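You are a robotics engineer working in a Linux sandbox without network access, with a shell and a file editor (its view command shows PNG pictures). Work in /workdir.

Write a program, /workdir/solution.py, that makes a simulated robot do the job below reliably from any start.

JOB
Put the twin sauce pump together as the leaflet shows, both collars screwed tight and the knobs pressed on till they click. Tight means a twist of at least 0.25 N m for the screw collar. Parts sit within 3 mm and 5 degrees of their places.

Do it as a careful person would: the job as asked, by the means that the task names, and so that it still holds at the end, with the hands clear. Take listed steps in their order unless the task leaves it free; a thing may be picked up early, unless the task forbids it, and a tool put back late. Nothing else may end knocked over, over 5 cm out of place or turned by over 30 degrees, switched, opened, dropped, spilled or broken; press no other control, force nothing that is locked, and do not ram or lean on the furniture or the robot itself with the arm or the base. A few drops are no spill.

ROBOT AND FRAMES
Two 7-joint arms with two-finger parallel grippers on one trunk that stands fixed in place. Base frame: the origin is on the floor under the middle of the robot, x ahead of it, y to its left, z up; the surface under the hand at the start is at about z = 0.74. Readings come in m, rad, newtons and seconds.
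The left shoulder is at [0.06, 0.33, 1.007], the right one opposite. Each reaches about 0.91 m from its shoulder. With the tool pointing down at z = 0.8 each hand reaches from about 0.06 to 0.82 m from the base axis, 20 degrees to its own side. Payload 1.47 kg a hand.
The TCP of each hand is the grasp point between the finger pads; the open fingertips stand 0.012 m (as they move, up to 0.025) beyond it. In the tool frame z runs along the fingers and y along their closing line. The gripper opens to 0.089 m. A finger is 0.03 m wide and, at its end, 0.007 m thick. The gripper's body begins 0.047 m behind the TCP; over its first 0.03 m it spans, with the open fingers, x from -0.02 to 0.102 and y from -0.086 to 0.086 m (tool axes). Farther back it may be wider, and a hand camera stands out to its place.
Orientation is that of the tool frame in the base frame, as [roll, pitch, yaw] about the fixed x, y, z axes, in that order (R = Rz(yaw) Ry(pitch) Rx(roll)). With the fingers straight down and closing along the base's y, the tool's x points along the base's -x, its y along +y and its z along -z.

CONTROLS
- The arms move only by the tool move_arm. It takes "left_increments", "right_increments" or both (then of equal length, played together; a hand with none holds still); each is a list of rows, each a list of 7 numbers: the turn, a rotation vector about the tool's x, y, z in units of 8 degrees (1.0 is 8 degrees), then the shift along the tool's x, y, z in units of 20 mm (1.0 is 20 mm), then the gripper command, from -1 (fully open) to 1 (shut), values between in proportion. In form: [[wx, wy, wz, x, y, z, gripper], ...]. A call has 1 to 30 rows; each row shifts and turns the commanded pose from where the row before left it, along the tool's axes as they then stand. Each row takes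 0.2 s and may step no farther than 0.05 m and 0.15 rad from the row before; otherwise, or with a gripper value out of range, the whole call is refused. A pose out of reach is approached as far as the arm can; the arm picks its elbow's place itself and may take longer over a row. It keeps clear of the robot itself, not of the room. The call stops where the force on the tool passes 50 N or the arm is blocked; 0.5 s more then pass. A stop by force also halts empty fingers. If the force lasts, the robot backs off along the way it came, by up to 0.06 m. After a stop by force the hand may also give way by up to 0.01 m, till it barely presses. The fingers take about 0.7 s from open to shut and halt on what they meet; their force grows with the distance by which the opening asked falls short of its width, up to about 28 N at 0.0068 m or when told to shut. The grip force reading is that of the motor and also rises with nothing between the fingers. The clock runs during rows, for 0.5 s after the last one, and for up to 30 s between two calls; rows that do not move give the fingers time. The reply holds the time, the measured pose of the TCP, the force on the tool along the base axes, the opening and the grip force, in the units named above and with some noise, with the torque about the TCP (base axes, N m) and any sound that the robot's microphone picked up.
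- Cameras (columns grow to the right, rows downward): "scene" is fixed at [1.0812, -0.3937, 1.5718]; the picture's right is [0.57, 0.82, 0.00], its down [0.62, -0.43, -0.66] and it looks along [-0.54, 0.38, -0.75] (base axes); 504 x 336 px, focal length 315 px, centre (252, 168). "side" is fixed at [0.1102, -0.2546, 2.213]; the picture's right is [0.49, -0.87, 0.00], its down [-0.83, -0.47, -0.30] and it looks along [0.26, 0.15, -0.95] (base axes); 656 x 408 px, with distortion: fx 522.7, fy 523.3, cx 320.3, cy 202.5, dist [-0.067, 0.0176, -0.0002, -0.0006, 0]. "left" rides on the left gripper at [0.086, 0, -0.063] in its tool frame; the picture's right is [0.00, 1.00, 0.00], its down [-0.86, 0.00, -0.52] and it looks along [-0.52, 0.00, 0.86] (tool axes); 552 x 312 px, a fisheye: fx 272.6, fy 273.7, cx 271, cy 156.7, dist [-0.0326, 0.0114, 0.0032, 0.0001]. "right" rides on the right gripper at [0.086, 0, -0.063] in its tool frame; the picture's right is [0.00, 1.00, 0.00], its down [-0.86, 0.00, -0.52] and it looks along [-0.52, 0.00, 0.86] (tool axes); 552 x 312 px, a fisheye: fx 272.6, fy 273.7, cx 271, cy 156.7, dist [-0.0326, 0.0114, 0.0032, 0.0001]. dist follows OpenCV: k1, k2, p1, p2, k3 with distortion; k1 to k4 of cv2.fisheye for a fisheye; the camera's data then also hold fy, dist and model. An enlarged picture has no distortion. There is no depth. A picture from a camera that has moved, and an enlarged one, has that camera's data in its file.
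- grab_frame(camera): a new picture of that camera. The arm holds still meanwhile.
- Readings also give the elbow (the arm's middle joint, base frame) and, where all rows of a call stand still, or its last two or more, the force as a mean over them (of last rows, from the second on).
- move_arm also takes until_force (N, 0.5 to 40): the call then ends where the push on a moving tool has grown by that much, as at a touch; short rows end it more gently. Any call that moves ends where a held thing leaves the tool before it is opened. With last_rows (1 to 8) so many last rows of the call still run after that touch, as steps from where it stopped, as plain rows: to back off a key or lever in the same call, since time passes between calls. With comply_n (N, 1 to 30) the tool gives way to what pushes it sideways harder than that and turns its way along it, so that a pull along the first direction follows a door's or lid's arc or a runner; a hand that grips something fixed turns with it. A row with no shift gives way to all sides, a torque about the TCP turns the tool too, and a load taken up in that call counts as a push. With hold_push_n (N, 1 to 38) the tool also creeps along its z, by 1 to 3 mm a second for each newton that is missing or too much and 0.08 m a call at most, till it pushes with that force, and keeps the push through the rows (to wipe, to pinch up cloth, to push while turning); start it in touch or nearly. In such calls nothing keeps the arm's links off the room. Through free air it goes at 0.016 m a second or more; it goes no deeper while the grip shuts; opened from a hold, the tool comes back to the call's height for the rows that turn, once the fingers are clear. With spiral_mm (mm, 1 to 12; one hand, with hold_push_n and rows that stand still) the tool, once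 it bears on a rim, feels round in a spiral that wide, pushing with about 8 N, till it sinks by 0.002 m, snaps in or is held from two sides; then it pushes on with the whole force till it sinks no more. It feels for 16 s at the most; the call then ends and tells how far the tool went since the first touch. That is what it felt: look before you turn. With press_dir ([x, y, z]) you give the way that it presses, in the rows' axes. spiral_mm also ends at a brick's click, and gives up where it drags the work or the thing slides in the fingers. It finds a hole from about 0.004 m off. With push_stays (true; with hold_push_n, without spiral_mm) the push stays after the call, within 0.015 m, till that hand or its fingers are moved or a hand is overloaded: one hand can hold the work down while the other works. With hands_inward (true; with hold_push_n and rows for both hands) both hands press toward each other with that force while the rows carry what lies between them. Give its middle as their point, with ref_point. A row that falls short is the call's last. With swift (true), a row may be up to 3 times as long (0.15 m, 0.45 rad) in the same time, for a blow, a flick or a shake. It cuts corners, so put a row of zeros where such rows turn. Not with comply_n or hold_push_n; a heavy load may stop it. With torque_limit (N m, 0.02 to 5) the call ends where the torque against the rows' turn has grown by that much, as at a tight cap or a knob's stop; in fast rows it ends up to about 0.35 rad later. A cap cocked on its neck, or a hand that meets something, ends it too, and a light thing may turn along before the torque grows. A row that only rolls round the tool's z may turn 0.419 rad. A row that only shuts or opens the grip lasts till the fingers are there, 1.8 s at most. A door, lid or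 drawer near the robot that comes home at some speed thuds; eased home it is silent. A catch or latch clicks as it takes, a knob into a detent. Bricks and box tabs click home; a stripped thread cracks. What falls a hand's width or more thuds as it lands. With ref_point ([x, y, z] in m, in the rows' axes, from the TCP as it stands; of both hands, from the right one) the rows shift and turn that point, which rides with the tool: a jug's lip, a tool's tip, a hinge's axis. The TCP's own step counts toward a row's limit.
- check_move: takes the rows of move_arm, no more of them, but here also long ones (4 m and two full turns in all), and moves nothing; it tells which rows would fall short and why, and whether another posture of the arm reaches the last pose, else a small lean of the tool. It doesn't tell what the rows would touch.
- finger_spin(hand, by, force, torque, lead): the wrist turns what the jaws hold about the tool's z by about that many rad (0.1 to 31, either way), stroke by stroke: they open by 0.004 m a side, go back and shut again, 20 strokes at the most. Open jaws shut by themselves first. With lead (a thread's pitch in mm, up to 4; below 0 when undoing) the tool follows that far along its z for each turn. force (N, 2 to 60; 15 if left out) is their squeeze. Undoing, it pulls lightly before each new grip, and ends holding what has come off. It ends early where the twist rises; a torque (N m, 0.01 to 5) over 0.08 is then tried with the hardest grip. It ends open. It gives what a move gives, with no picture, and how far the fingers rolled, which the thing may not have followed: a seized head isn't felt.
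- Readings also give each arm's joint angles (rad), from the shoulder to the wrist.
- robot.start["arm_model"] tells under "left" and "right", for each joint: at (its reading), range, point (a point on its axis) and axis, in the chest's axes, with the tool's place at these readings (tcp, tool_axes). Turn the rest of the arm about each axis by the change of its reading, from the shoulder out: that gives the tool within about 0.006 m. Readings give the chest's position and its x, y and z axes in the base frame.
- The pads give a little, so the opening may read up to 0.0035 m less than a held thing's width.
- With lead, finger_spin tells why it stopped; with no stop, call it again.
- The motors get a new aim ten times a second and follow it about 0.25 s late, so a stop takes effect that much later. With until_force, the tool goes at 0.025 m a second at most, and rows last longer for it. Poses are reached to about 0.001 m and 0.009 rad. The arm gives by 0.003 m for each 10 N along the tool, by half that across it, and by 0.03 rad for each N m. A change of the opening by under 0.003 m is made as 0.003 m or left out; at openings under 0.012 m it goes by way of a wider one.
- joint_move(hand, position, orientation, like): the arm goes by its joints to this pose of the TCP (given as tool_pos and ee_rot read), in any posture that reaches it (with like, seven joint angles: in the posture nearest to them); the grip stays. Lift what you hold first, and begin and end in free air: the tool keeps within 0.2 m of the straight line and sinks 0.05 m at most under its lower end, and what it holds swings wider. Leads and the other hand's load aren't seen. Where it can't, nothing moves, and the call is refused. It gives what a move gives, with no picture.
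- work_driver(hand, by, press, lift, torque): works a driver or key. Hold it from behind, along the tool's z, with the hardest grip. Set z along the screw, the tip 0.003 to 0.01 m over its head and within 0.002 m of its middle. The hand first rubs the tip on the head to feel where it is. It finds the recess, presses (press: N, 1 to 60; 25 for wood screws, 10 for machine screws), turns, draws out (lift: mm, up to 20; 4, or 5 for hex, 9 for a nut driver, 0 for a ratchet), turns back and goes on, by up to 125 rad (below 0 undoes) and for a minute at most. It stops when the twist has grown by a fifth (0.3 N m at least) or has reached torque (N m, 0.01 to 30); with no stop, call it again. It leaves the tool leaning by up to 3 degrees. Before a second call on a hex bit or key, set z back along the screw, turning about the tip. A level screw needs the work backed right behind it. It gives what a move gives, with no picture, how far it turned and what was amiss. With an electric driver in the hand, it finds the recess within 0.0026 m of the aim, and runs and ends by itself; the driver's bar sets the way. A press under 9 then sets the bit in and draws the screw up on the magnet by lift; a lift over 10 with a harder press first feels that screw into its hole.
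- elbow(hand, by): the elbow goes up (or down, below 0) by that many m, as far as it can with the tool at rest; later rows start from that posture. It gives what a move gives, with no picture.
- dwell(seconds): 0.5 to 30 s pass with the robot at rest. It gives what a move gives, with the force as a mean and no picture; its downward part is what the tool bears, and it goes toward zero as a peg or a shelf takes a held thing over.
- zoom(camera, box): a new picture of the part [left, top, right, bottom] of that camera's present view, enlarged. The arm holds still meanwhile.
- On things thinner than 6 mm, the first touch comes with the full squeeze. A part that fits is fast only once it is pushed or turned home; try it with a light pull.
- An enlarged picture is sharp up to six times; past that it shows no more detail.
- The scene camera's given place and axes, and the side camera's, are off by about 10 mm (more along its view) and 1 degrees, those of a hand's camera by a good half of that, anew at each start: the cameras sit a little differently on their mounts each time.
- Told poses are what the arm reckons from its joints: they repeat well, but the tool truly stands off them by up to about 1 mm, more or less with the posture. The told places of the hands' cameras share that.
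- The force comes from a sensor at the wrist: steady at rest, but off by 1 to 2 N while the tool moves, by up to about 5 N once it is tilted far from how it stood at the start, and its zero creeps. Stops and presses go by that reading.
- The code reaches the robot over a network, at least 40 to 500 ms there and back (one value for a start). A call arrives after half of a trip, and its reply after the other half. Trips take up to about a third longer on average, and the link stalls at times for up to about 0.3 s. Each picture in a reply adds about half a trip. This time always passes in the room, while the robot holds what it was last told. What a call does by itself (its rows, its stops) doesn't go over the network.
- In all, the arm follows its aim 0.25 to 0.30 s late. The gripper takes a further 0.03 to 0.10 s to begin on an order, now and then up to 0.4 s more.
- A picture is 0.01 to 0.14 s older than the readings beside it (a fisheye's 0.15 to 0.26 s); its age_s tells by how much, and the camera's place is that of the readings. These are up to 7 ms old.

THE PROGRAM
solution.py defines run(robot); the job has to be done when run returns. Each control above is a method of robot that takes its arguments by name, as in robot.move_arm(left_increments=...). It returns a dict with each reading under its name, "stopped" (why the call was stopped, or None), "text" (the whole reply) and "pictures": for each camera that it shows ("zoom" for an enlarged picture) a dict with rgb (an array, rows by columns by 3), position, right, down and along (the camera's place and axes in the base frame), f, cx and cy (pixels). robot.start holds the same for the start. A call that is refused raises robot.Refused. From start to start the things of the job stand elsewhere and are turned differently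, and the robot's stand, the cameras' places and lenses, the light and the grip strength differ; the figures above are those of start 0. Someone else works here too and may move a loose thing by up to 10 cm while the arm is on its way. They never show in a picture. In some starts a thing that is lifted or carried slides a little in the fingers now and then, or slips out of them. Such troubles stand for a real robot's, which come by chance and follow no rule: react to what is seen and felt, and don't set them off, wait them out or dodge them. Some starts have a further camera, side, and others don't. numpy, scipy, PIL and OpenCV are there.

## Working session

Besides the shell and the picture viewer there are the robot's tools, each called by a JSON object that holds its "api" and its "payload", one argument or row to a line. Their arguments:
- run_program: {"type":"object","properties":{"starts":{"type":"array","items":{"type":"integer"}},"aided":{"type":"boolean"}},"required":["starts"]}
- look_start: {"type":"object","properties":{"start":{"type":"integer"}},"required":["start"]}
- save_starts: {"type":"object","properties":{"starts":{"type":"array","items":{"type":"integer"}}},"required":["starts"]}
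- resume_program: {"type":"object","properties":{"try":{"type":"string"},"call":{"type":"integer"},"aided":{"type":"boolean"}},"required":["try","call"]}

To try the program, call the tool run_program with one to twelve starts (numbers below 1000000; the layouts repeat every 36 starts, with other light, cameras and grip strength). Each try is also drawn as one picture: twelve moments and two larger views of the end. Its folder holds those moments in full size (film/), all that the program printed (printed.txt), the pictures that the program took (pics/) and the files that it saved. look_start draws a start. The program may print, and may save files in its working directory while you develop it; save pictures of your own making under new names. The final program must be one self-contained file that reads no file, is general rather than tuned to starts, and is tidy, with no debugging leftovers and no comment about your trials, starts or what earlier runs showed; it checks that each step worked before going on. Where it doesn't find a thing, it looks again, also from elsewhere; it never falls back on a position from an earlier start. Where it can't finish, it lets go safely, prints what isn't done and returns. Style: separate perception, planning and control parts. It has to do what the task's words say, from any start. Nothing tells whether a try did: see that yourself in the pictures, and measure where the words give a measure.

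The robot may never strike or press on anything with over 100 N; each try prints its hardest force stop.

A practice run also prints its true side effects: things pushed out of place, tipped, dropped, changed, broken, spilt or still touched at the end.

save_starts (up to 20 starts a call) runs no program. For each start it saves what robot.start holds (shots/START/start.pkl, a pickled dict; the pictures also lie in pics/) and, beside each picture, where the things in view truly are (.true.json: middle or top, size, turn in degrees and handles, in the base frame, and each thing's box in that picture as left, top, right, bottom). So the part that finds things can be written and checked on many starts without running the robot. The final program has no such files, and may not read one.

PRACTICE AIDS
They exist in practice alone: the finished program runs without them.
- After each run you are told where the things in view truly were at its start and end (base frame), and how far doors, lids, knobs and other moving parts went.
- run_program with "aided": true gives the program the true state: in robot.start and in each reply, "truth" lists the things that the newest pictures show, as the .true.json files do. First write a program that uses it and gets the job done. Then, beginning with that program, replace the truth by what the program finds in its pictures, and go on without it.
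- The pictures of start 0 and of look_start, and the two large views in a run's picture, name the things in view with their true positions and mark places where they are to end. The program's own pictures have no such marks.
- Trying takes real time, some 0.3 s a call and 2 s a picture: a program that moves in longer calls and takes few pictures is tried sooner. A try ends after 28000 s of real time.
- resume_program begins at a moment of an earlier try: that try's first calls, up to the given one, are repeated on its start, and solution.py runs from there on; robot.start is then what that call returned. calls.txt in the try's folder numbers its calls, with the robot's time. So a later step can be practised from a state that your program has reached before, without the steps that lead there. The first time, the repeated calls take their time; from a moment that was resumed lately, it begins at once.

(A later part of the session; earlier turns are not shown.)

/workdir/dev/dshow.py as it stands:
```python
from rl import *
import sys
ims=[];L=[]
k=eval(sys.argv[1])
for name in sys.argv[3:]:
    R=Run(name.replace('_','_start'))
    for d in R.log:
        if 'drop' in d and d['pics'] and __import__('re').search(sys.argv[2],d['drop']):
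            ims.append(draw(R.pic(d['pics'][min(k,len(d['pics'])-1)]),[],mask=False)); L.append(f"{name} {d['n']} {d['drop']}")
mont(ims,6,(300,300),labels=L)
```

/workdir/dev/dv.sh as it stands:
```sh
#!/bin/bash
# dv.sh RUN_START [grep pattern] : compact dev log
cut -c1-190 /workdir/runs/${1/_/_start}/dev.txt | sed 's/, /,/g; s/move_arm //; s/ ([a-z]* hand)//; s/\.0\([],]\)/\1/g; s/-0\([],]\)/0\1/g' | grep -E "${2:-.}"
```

{"api": "run_program", "payload": {
  "starts": [2,4,5,7,8,14,13,16,17,19],
  "aided": true
}}

```text
start 2: the program ran to its end; ended at 812 s after 476 calls; force stops 1, the hardest at 50 N; side effects: pm ball0 on the floor; pm spring1 on the floor; picture: runs/022_start2/film.png
truly, at the start (base frame, m): pump stand middle [0.613, -0.005, 0.762], turned -89.0 degrees; drip tray middle [0.435, -0.029, 0.749], turned -77.0 degrees; red tub middle [0.708, -0.25, 0.787], turned -123.0 degrees; spout lid middle [0.622, 0.384, 0.756], turned 0.0 degrees; pump barrel middle [0.503, 0.275, 0.794], turned 23.0 degrees; valve ball middle [0.435, 0.161, 0.768], turned -90.0 degrees; spring middle [0.388, 0.151, 0.758], turned -5.0 degrees; plunger middle [0.511, 0.394, 0.777], turned -103.0 degrees; brown tub middle [0.7, 0.219, 0.787], turned -76.0 degrees; spout lid middle [0.69, -0.411, 0.756], turned -160.0 degrees; pump barrel middle [0.603, -0.216, 0.794], turned 49.0 degrees; valve ball middle [0.4, -0.23, 0.768], turned -88.0 degrees; spring middle [0.473, -0.428, 0.758], turned -36.0 degrees; plunger middle [0.461, -0.335, 0.777], turned 180.0 degrees; screw collar middle [0.517, 0.199, 0.748], turned 42.0 degrees; push knob middle [0.44, 0.392, 0.749], turned -94.0 degrees
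truly, at the end (base frame, m): pump stand middle [0.613, -0.005, 0.762], turned -89.0 degrees; drip tray middle [0.442, -0.035, 0.758], turned -47.0 degrees; red tub middle [0.633, -0.367, 0.782], turned 66.0 degrees; spout lid middle [0.665, 0.169, 0.756], turned -83.0 degrees; pump barrel middle [0.586, 0.312, 0.755], turned -13.0 degrees; valve ball middle [0.265, 0.174, 0.008], turned -113.0 degrees; spring middle [0.39, 0.095, 0.75], turned 112.0 degrees; plunger middle [0.677, 0.144, 0.755], turned -90.0 degrees; brown tub middle [0.649, 0.062, 0.828], turned -136.0 degrees; spout lid middle [0.704, -0.426, 0.756], turned -169.0 degrees; pump barrel middle [0.684, -0.182, 0.755], turned 72.0 degrees; valve ball middle [0.537, -0.1, 0.76], turned -18.0 degrees; spring middle [0.821, -1.192, 0.01], turned -119.0 degrees; plunger middle [0.647, -0.069, 0.761], turned -178.0 degrees; screw collar middle [0.655, 0.072, 0.791], turned -133.0 degrees; push knob middle [0.566, 0.47, 0.749], turned -68.0 degrees

start 4: the program ran to its end; ended at 923 s after 441 calls; force stops 0; side effects: none; picture: runs/022_start4/film.png
truly, at the start (base frame, m): pump stand middle [0.645, 0.019, 0.762], turned 88.0 degrees; drip tray middle [0.472, -0.022, 0.749], turned -98.0 degrees; red tub middle [0.622, -0.204, 0.787], turned 145.0 degrees; spout lid middle [0.549, 0.444, 0.756], turned 164.0 degrees; pump barrel middle [0.405, 0.434, 0.794], turned -74.0 degrees; valve ball middle [0.435, 0.211, 0.768], turned -90.0 degrees; spring middle [0.67, 0.329, 0.758], turned 2.0 degrees; plunger middle [0.467, 0.13, 0.777], turned -123.0 degrees; brown tub middle [0.692, 0.24, 0.787], turned 21.0 degrees; spout lid middle [0.637, -0.322, 0.756], turned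 -90.0 degrees; pump barrel middle [0.374, -0.303, 0.794], turned -37.0 degrees; valve ball middle [0.435, -0.165, 0.768], turned -90.0 degrees; spring middle [0.526, -0.211, 0.758], turned -155.0 degrees; plunger middle [0.421, -0.41, 0.777], turned -97.0 degrees; screw collar middle [0.547, 0.208, 0.748], turned 121.0 degrees; push knob middle [0.865, 0.306, 0.749], turned 13.0 degrees
truly, at the end (base frame, m): pump stand middle [0.645, 0.019, 0.762], turned 88.0 degrees; drip tray middle [0.698, 0.02, 0.781], turned -3.0 degrees; red tub middle [0.512, -0.167, 0.782], turned -34.0 degrees; spout lid middle [0.593, 0.492, 0.756], turned 138.0 degrees; pump barrel middle [0.516, 0.34, 0.794], turned 164.0 degrees; valve ball middle [0.637, -0.006, 0.76], turned -145.0 degrees; spring middle [0.67, 0.329, 0.758], turned 2.0 degrees; plunger middle [0.631, 0.102, 0.779], turned -51.0 degrees; brown tub middle [0.672, 0.238, 0.787], turned 40.0 degrees; spout lid middle [0.767, -0.004, 0.786], turned 32.0 degrees; pump barrel middle [0.583, -0.034, 0.78], turned 31.0 degrees; valve ball middle [0.427, -0.166, 0.768], turned -88.0 degrees; spring middle [0.508, -0.229, 0.758], turned -124.0 degrees; plunger middle [0.574, -0.235, 0.777], turned 147.0 degrees; screw collar middle [0.569, 0.204, 0.748], turned 29.0 degrees; push knob middle [0.821, 0.259, 0.752], turned -116.0 degrees

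start 5: the program ran to its end; ended at 793 s after 476 calls; force stops 0; side effects: none; picture: runs/022_start5/film.png
truly, at the start (base frame, m): pump stand middle [0.627, -0.078, 0.762], turned -95.0 degrees; drip tray middle [0.441, -0.092, 0.749], turned -90.0 degrees; red tub middle [0.616, -0.333, 0.787], turned 107.0 degrees; spout lid middle [0.682, 0.303, 0.756], turned 90.0 degrees; pump barrel middle [0.467, 0.384, 0.794], turned 8.0 degrees; valve ball middle [0.435, 0.129, 0.768], turned -84.0 degrees; spring middle [0.707, 0.122, 0.758], turned -40.0 degrees; plunger middle [0.719, 0.204, 0.777], turned -69.0 degrees; brown tub middle [0.576, 0.152, 0.787], turned -158.0 degrees; spout lid middle [0.666, -0.511, 0.756], turned 177.0 degrees; pump barrel middle [0.527, -0.449, 0.794], turned -94.0 degrees; valve ball middle [0.409, -0.268, 0.768], turned -84.0 degrees; spring middle [0.379, -0.217, 0.758], turned 72.0 degrees; plunger middle [0.777, -0.396, 0.777], turned 22.0 degrees; screw collar middle [0.545, 0.388, 0.748], turned 5.0 degrees; push knob middle [0.518, 0.276, 0.749], turned -18.0 degrees
truly, at the end (base frame, m): pump stand middle [0.627, -0.078, 0.762], turned -95.0 degrees; drip tray middle [0.502, -0.057, 0.757], turned 85.0 degrees; red tub middle [0.685, -0.336, 0.787], turned 80.0 degrees; spout lid middle [0.63, -0.137, 0.794], turned -96.0 degrees; pump barrel middle [0.665, -0.148, 0.825], turned 174.0 degrees; valve ball middle [0.611, -0.018, 0.76], turned 180.0 degrees; spring middle [0.707, 0.122, 0.758], turned -40.0 degrees; plunger middle [0.642, -0.014, 0.761], turned 171.0 degrees; brown tub middle [0.618, 0.127, 0.787], turned -130.0 degrees; spout lid middle [0.666, -0.509, 0.756],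 turned 177.0 degrees; pump barrel middle [0.523, -0.45, 0.755], turned -56.0 degrees; valve ball middle [0.544, -0.221, 0.748], turned -89.0 degrees; spring middle [0.38, -0.217, 0.758], turned 76.0 degrees; plunger middle [0.706, -0.078, 0.821], turned 59.0 degrees; screw collar middle [0.662, -0.004, 0.768], turned -148.0 degrees; push knob middle [0.614, 0.106, 0.753], turned -3.0 degrees

start 7: the program ran to its end; ended at 1006 s after 473 calls; force stops 0; side effects: pm plunger1 on the floor; picture: runs/022_start7/film.png
truly, at the start (base frame, m): pump stand middle [0.579, 0.027, 0.762], turned -91.0 degrees; drip tray middle [0.399, 0.053, 0.749], turned -99.0 degrees; red tub middle [0.671, -0.175, 0.787], turned -157.0 degrees; spout lid middle [0.524, 0.438, 0.756], turned -121.0 degrees; pump barrel middle [0.391, 0.454, 0.794], turned 73.0 degrees; valve ball middle [0.379, 0.202, 0.768], turned -90.0 degrees; spring middle [0.453, 0.256, 0.758], turned -6.0 degrees; plunger middle [0.556, 0.329, 0.777], turned -109.0 degrees; brown tub middle [0.729, 0.296, 0.787], turned -9.0 degrees; spout lid middle [0.699, -0.401, 0.756], turned 85.0 degrees; pump barrel middle [0.466, -0.172, 0.794], turned -64.0 degrees; valve ball middle [0.402, -0.123, 0.768], turned -92.0 degrees; spring middle [0.326, -0.075, 0.758], turned 5.0 degrees; plunger middle [0.341, -0.338, 0.777], turned -66.0 degrees; screw collar middle [0.52, 0.221, 0.748], turned 72.0 degrees; push knob middle [0.665, 0.428, 0.749], turned 44.0 degrees
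truly, at the end (base frame, m): pump stand middle [0.579, 0.027, 0.762], turned -91.0 degrees; drip tray middle [0.515, 0.029, 0.761], turned 89.0 degrees; red tub middle [0.613, -0.025, 0.823], turned -170.0 degrees; spout lid middle [0.641, 0.166, 0.776], turned 158.0 degrees; pump barrel middle [0.393, 0.44, 0.755], turned -99.0 degrees; valve ball middle [0.487, 0.162, 0.748], turned -20.0 degrees; spring middle [0.525, 0.086, 0.784], turned -130.0 degrees; plunger middle [0.558, 0.251, 0.749], turned 174.0 degrees; brown tub middle [0.63, 0.305, 0.782], turned 19.0 degrees; spout lid middle [0.648, -0.123, 0.786], turned -132.0 degrees; pump barrel middle [0.555, -0.177, 0.755], turned 8.0 degrees; valve ball middle [0.531, -0.007, 0.764], turned -118.0 degrees; spring middle [0.505, 0.098, 0.774], turned -58.0 degrees; plunger middle [0.302, -0.232, 0.009], turned -154.0 degrees; screw collar middle [0.516, 0.213, 0.748], turned 69.0 degrees; push knob middle [0.736, 0.345, 0.749], turned -107.0 degrees

start 8: the program ran to its end; ended at 793 s after 475 calls; force stops 0; side effects: none; picture: runs/022_start8/film.png
truly, at the start (base frame, m): pump stand middle [0.543, -0.011, 0.762], turned -94.0 degrees; drip tray middle [0.364, -0.062, 0.749], turned 83.0 degrees; red tub middle [0.561, -0.404, 0.787], turned -165.0 degrees; spout lid middle [0.502, 0.359, 0.756], turned 152.0 degrees; pump barrel middle [0.669, 0.413, 0.794], turned 81.0 degrees; valve ball middle [0.385, 0.161, 0.768], turned -90.0 degrees; spring middle [0.351, 0.081, 0.758], turned 34.0 degrees; plunger middle [0.516, 0.159, 0.777], turned -24.0 degrees; brown tub middle [0.599, 0.207, 0.787], turned -94.0 degrees; spout lid middle [0.744, -0.387, 0.756],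 turned -12.0 degrees; pump barrel middle [0.593, -0.249, 0.794], turned -177.0 degrees; valve ball middle [0.385, -0.215, 0.768], turned -90.0 degrees; spring middle [0.444, -0.258, 0.758], turned -100.0 degrees; plunger middle [0.46, -0.213, 0.777], turned 138.0 degrees; screw collar middle [0.757, 0.27, 0.748], turned 178.0 degrees; push knob middle [0.372, 0.409, 0.749], turned 90.0 degrees
truly, at the end (base frame, m): pump stand middle [0.543, -0.011, 0.762], turned -94.0 degrees; drip tray middle [0.479, -0.006, 0.761], turned -94.0 degrees; red tub middle [0.58, -0.083, 0.812], turned 87.0 degrees; spout lid middle [0.538, 0.274, 0.756], turned -165.0 degrees; pump barrel middle [0.62, 0.396, 0.755], turned 52.0 degrees; valve ball middle [0.467, 0.095, 0.778], turned -28.0 degrees; spring middle [0.482, -0.014, 0.773], turned -3.0 degrees; plunger middle [0.566, 0.075, 0.788], turned 87.0 degrees; brown tub middle [0.582, 0.064, 0.827], turned -107.0 degrees; spout lid middle [0.718, -0.375, 0.756], turned -62.0 degrees; pump barrel middle [0.5, -0.232, 0.755], turned 137.0 degrees; valve ball middle [0.422, -0.19, 0.748], turned -90.0 degrees; spring middle [0.44, -0.256, 0.758], turned -101.0 degrees; plunger middle [0.504, -0.175, 0.777], turned 105.0 degrees; screw collar middle [0.747, 0.28, 0.748], turned 178.0 degrees; push knob middle [0.614, 0.233, 0.749], turned -179.0 degrees

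start 14: the program ran to its end; ended at 826 s after 455 calls; force stops 0; side effects: pm ball1 on the floor; picture: runs/022_start14/film.png
truly, at the start (base frame, m): pump stand middle [0.62, 0.038, 0.762], turned -176.0 degrees; drip tray middle [0.44, -0.027, 0.749], turned -90.0 degrees; red tub middle [0.691, -0.284, 0.787], turned 15.0 degrees; spout lid middle [0.69, 0.413, 0.756], turned -173.0 degrees; pump barrel middle [0.58, 0.223, 0.794], turned -144.0 degrees; valve ball middle [0.404, 0.146, 0.768], turned -91.0 degrees; spring middle [0.409, 0.099, 0.758], turned -21.0 degrees; plunger middle [0.486, 0.227, 0.777], turned -132.0 degrees; brown tub middle [0.814, 0.256, 0.787], turned -176.0 degrees; spout lid middle [0.718, -0.459, 0.756], turned -16.0 degrees; pump barrel middle [0.54, -0.448, 0.794], turned 24.0 degrees; valve ball middle [0.418, -0.261, 0.768], turned -75.0 degrees; spring middle [0.525, -0.31, 0.758], turned 86.0 degrees; plunger middle [0.457, -0.169, 0.777], turned 146.0 degrees; screw collar middle [0.557, 0.314, 0.748], turned 128.0 degrees; push knob middle [0.46, 0.408, 0.749], turned 180.0 degrees
truly, at the end (base frame, m): pump stand middle [0.62, 0.038, 0.762], turned -176.0 degrees; drip tray middle [0.615, 0.102, 0.761], turned 4.0 degrees; red tub middle [0.683, 0.0, 0.799], turned 3.0 degrees; spout lid middle [0.705, 0.324, 0.756], turned -178.0 degrees; pump barrel middle [0.71, 0.07, 0.779], turned -90.0 degrees; valve ball middle [0.446, 0.029, 0.748], turned -55.0 degrees; spring middle [0.466, 0.058, 0.75], turned -84.0 degrees; plunger middle [0.472, 0.142, 0.749], turned 126.0 degrees; brown tub middle [0.561, -0.008, 0.799], turned -176.0 degrees; spout lid middle [0.655, -0.226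, 0.756], turned 148.0 degrees; pump barrel middle [0.598, -0.118, 0.758], turned -38.0 degrees; valve ball middle [0.053, -0.319, 0.008], turned 178.0 degrees; spring middle [0.743, -0.157, 0.75], turned -135.0 degrees; plunger middle [0.624, -0.081, 0.772], turned -45.0 degrees; screw collar middle [0.591, 0.183, 0.748], turned 64.0 degrees; push knob middle [0.466, 0.399, 0.749], turned 172.0 degrees

start 13: the program ran to its end; ended at 958 s after 462 calls; force stops 0; side effects: none; picture: runs/022_start13/film.png
truly, at the start (base frame, m): pump stand middle [0.632, -0.029, 0.762], turned -90.0 degrees; drip tray middle [0.47, -0.041, 0.749], turned -84.0 degrees; red tub middle [0.634, -0.227, 0.787], turned 66.0 degrees; spout lid middle [0.61, 0.38, 0.756], turned 16.0 degrees; pump barrel middle [0.435, 0.114, 0.794], turned -131.0 degrees; valve ball middle [0.434, 0.184, 0.768], turned -84.0 degrees; spring middle [0.503, 0.351, 0.758], turned -121.0 degrees; plunger middle [0.725, 0.332, 0.777], turned 78.0 degrees; brown tub middle [0.662, 0.188, 0.787], turned 168.0 degrees; spout lid middle [0.726, -0.436, 0.756], turned -12.0 degrees; pump barrel middle [0.585, -0.418, 0.794], turned -136.0 degrees; valve ball middle [0.444, -0.193, 0.768], turned -86.0 degrees; spring middle [0.435, -0.482, 0.758], turned 15.0 degrees; plunger middle [0.395, -0.329, 0.777], turned 60.0 degrees; screw collar middle [0.566, 0.16, 0.748], turned 75.0 degrees; push knob middle [0.568, 0.251, 0.749], turned 51.0 degrees
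truly, at the end (base frame, m): pump stand middle [0.632, -0.029, 0.762], turned -90.0 degrees; drip tray middle [0.568, -0.029, 0.761], turned 91.0 degrees; red tub middle [0.674, 0.031, 0.799], turned 180.0 degrees; spout lid middle [0.642, 0.03, 0.857], turned -90.0 degrees; pump barrel middle [0.569, 0.102, 0.77], turned -23.0 degrees; valve ball middle [0.651, 0.061, 0.764], turned -133.0 degrees; spring middle [0.673, 0.047, 0.892], turned 105.0 degrees; plunger middle [0.67, 0.211, 0.749], turned 126.0 degrees; brown tub middle [0.675, -0.09, 0.799], turned 90.0 degrees; spout lid middle [0.643, -0.089, 0.857], turned -90.0 degrees; pump barrel middle [0.612, -0.385, 0.794], turned -154.0 degrees; valve ball middle [0.489, -0.152, 0.748], turned -169.0 degrees; spring middle [0.668, -0.206, 0.758], turned -39.0 degrees; plunger middle [0.535, -0.347, 0.749], turned 14.0 degrees; screw collar middle [0.555, 0.264, 0.758], turned 118.0 degrees; push knob middle [0.568, 0.251, 0.749], turned 51.0 degrees

start 16: the program ran to its end; ended at 804 s after 453 calls; force stops 0; side effects: pm ball0 on the floor; picture: runs/022_start16/film.png
truly, at the start (base frame, m): pump stand middle [0.518, -0.027, 0.762], turned -90.0 degrees; drip tray middle [0.355, -0.002, 0.749], turned -94.0 degrees; red tub middle [0.594, -0.228, 0.787], turned 21.0 degrees; spout lid middle [0.488, 0.318, 0.756], turned -75.0 degrees; pump barrel middle [0.283, 0.146, 0.794], turned -116.0 degrees; valve ball middle [0.335, 0.161, 0.768], turned -90.0 degrees; spring middle [0.273, 0.219, 0.758], turned -110.0 degrees; plunger middle [0.528, 0.145, 0.777], turned -164.0 degrees; brown tub middle [0.699, 0.292, 0.787], turned -31.0 degrees; spout lid middle [0.602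, -0.41, 0.756], turned -42.0 degrees; pump barrel middle [0.358, -0.457, 0.794], turned 9.0 degrees; valve ball middle [0.328, -0.195, 0.768], turned -90.0 degrees; spring middle [0.342, -0.407, 0.758], turned 115.0 degrees; plunger middle [0.486, -0.358, 0.777], turned -8.0 degrees; screw collar middle [0.347, 0.419, 0.748], turned 17.0 degrees; push knob middle [0.454, 0.21, 0.749], turned -146.0 degrees
truly, at the end (base frame, m): pump stand middle [0.518, -0.027, 0.762], turned -90.0 degrees; drip tray middle [0.453, -0.028, 0.761], turned 90.0 degrees; red tub middle [0.56, 0.032, 0.799], turned -90.0 degrees; spout lid middle [0.527, 0.032, 0.857], turned -90.0 degrees; pump barrel middle [0.56, -0.089, 0.823], turned -92.0 degrees; valve ball middle [-0.508, 0.524, 0.008], turned -137.0 degrees; spring middle [0.273, 0.219, 0.758], turned -110.0 degrees; plunger middle [0.519, 0.213, 0.749], turned -172.0 degrees; brown tub middle [0.56, -0.088, 0.799], turned 0.0 degrees; spout lid middle [0.527, -0.089, 0.857], turned -90.0 degrees; pump barrel middle [0.56, 0.031, 0.823], turned -30.0 degrees; valve ball middle [0.503, 0.542, 0.744], turned -116.0 degrees; spring middle [0.435, -0.25, 0.758], turned 134.0 degrees; plunger middle [0.485, -0.358, 0.777], turned -45.0 degrees; screw collar middle [0.571, -0.027, 0.809], turned 129.0 degrees; push knob middle [0.552, 0.029, 0.886], turned 156.0 degrees

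start 17: the program ran to its end; ended at 793 s after 460 calls; force stops 0; side effects: pm plunger1 on the floor; pm ball0 is still touched; picture: runs/022_start17/film.png
truly, at the start (base frame, m): pump stand middle [0.597, -0.073, 0.762], turned -89.0 degrees; drip tray middle [0.408, -0.08, 0.749], turned -111.0 degrees; red tub middle [0.597, -0.306, 0.787], turned 95.0 degrees; spout lid middle [0.64, 0.344, 0.756], turned 65.0 degrees; pump barrel middle [0.483, 0.187, 0.794], turned 106.0 degrees; valve ball middle [0.385, 0.111, 0.768], turned -90.0 degrees; spring middle [0.33, 0.128, 0.758], turned 18.0 degrees; plunger middle [0.409, 0.385, 0.777], turned -169.0 degrees; brown tub middle [0.621, 0.133, 0.787], turned -23.0 degrees; spout lid middle [0.626, -0.48, 0.756], turned -70.0 degrees; pump barrel middle [0.333, -0.289, 0.794], turned 68.0 degrees; valve ball middle [0.405, -0.246, 0.768], turned -96.0 degrees; spring middle [0.479, -0.543, 0.758], turned 160.0 degrees; plunger middle [0.48, -0.248, 0.777], turned -127.0 degrees; screw collar middle [0.471, 0.109, 0.748], turned 19.0 degrees; push knob middle [0.732, 0.23, 0.749], turned 15.0 degrees
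truly, at the end (base frame, m): pump stand middle [0.597, -0.073, 0.762], turned -89.0 degrees; drip tray middle [0.534, -0.075, 0.761], turned 91.0 degrees; red tub middle [0.638, -0.012, 0.799], turned 1.0 degrees; spout lid middle [0.608, -0.133, 0.857], turned -89.0 degrees; pump barrel middle [0.515, 0.265, 0.755], turned 160.0 degrees; valve ball middle [0.115, -0.037, 0.148], turned -171.0 degrees; spring middle [0.492, 0.063, 0.751], turned -53.0 degrees; plunger middle [0.712, -0.173, 0.749], turned -176.0 degrees; brown tub middle [0.64, -0.132, 0.799], turned 91.0 degrees; spout lid middle [0.606, -0.012, 0.857], turned -89.0 degrees; pump barrel middle [0.639, -0.012, 0.823], turned -19.0 degrees; valve ball middle [0.531, -0.06, 0.764], turned 34.0 degrees; spring middle [0.479, -0.543, 0.758], turned 157.0 degrees; plunger middle [0.333, 0.205, 0.009], turned 121.0 degrees; screw collar middle [0.473, 0.108, 0.748], turned 19.0 degrees; push knob middle [0.732, 0.23, 0.749], turned 17.0 degrees

start 19: the program ran to its end; ended at 858 s after 458 calls; force stops 0; side effects: none; picture: runs/022_start19/film.png
truly, at the start (base frame, m): pump stand middle [0.664, -0.068, 0.762], turned -91.0 degrees; drip tray middle [0.478, -0.021, 0.749], turned -83.0 degrees; red tub middle [0.727, -0.289, 0.787], turned 45.0 degrees; spout lid middle [0.743, 0.331, 0.756], turned -76.0 degrees; pump barrel middle [0.56, 0.25, 0.794], turned -117.0 degrees; valve ball middle [0.48, 0.132, 0.768], turned -92.0 degrees; spring middle [0.424, 0.292, 0.758], turned -90.0 degrees; plunger middle [0.43, 0.208, 0.777], turned -93.0 degrees; brown tub middle [0.739, 0.183, 0.787], turned -79.0 degrees; spout lid middle [0.743, -0.495, 0.756], turned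 62.0 degrees; pump barrel middle [0.581, -0.392, 0.794], turned 5.0 degrees; valve ball middle [0.485, -0.265, 0.768], turned -90.0 degrees; spring middle [0.555, -0.538, 0.758], turned 27.0 degrees; plunger middle [0.447, -0.454, 0.777], turned -161.0 degrees; screw collar middle [0.566, 0.159, 0.748], turned -75.0 degrees; push knob middle [0.55, 0.395, 0.749], turned -34.0 degrees
truly, at the end (base frame, m): pump stand middle [0.664, -0.068, 0.762], turned -91.0 degrees; drip tray middle [0.601, -0.067, 0.761], turned 89.0 degrees; red tub middle [0.708, -0.008, 0.799], turned -1.0 degrees; spout lid middle [0.674, -0.008, 0.857], turned -91.0 degrees; pump barrel middle [0.707, -0.129, 0.823], turned -103.0 degrees; valve ball middle [0.481, 0.132, 0.768], turned -88.0 degrees; spring middle [0.631, 0.115, 0.758], turned -150.0 degrees; plunger middle [0.676, 0.026, 0.887], turned 170.0 degrees; brown tub middle [0.706, -0.129, 0.799], turned -90.0 degrees; spout lid middle [0.674, -0.129, 0.857], turned -90.0 degrees; pump barrel middle [0.708, -0.008, 0.823], turned -109.0 degrees; valve ball middle [0.692, -0.015, 0.885], turned -110.0 degrees; spring middle [0.57, -0.442, 0.75], turned -53.0 degrees; plunger middle [0.54, -0.312, 0.749], turned 45.0 degrees; screw collar middle [0.637, 0.077, 0.755], turned -82.0 degrees; push knob middle [0.702, 0.097, 0.749], turned -123.0 degrees
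```

```bash
cd /workdir/dev; for s in 2 4 5 7 8 14 13 16 17 19; do ./dv.sh 022_$s "NATURAL|left the|TROUBLE" | cut -c1-90 | sed "s/^/$s /"; done | head -30; python3 dshow.py 1 "tray|tub|lid" 022_2 022_4 022_5 022_7 022_8 022_14
```

```text
2 [462] NATURAL a free move was stopped: stopped: the force on the tool passed its limit at 
4 [149] NATURAL the lid is not where it was
4 [255] NATURAL a free move was stopped: stopped in row 2: the force on the tool changed by 
4 [274] NATURAL the spring is not where it was
4 [282] NATURAL a free move was stopped: stopped in row 3: the force on the tool changed by 
5 [322] NATURAL a free move was stopped: stopped in row 1: the force on the tool changed by 
7 [387] NATURAL a free move was stopped: stopped in row 3: the force on the tool changed by 
8 [296] NATURAL a free move was stopped: stopped in row 3: the force on the tool changed by 
14 [382] NATURAL the collar is not where it was
13 [438] NATURAL the knob is not where it was
16 [274] TROUBLE no free route for the arm
16 [298] NATURAL no free route for the arm
19 [369] NATURAL a free move was stopped: stopped in row 3: the force on the tool changed by 
```

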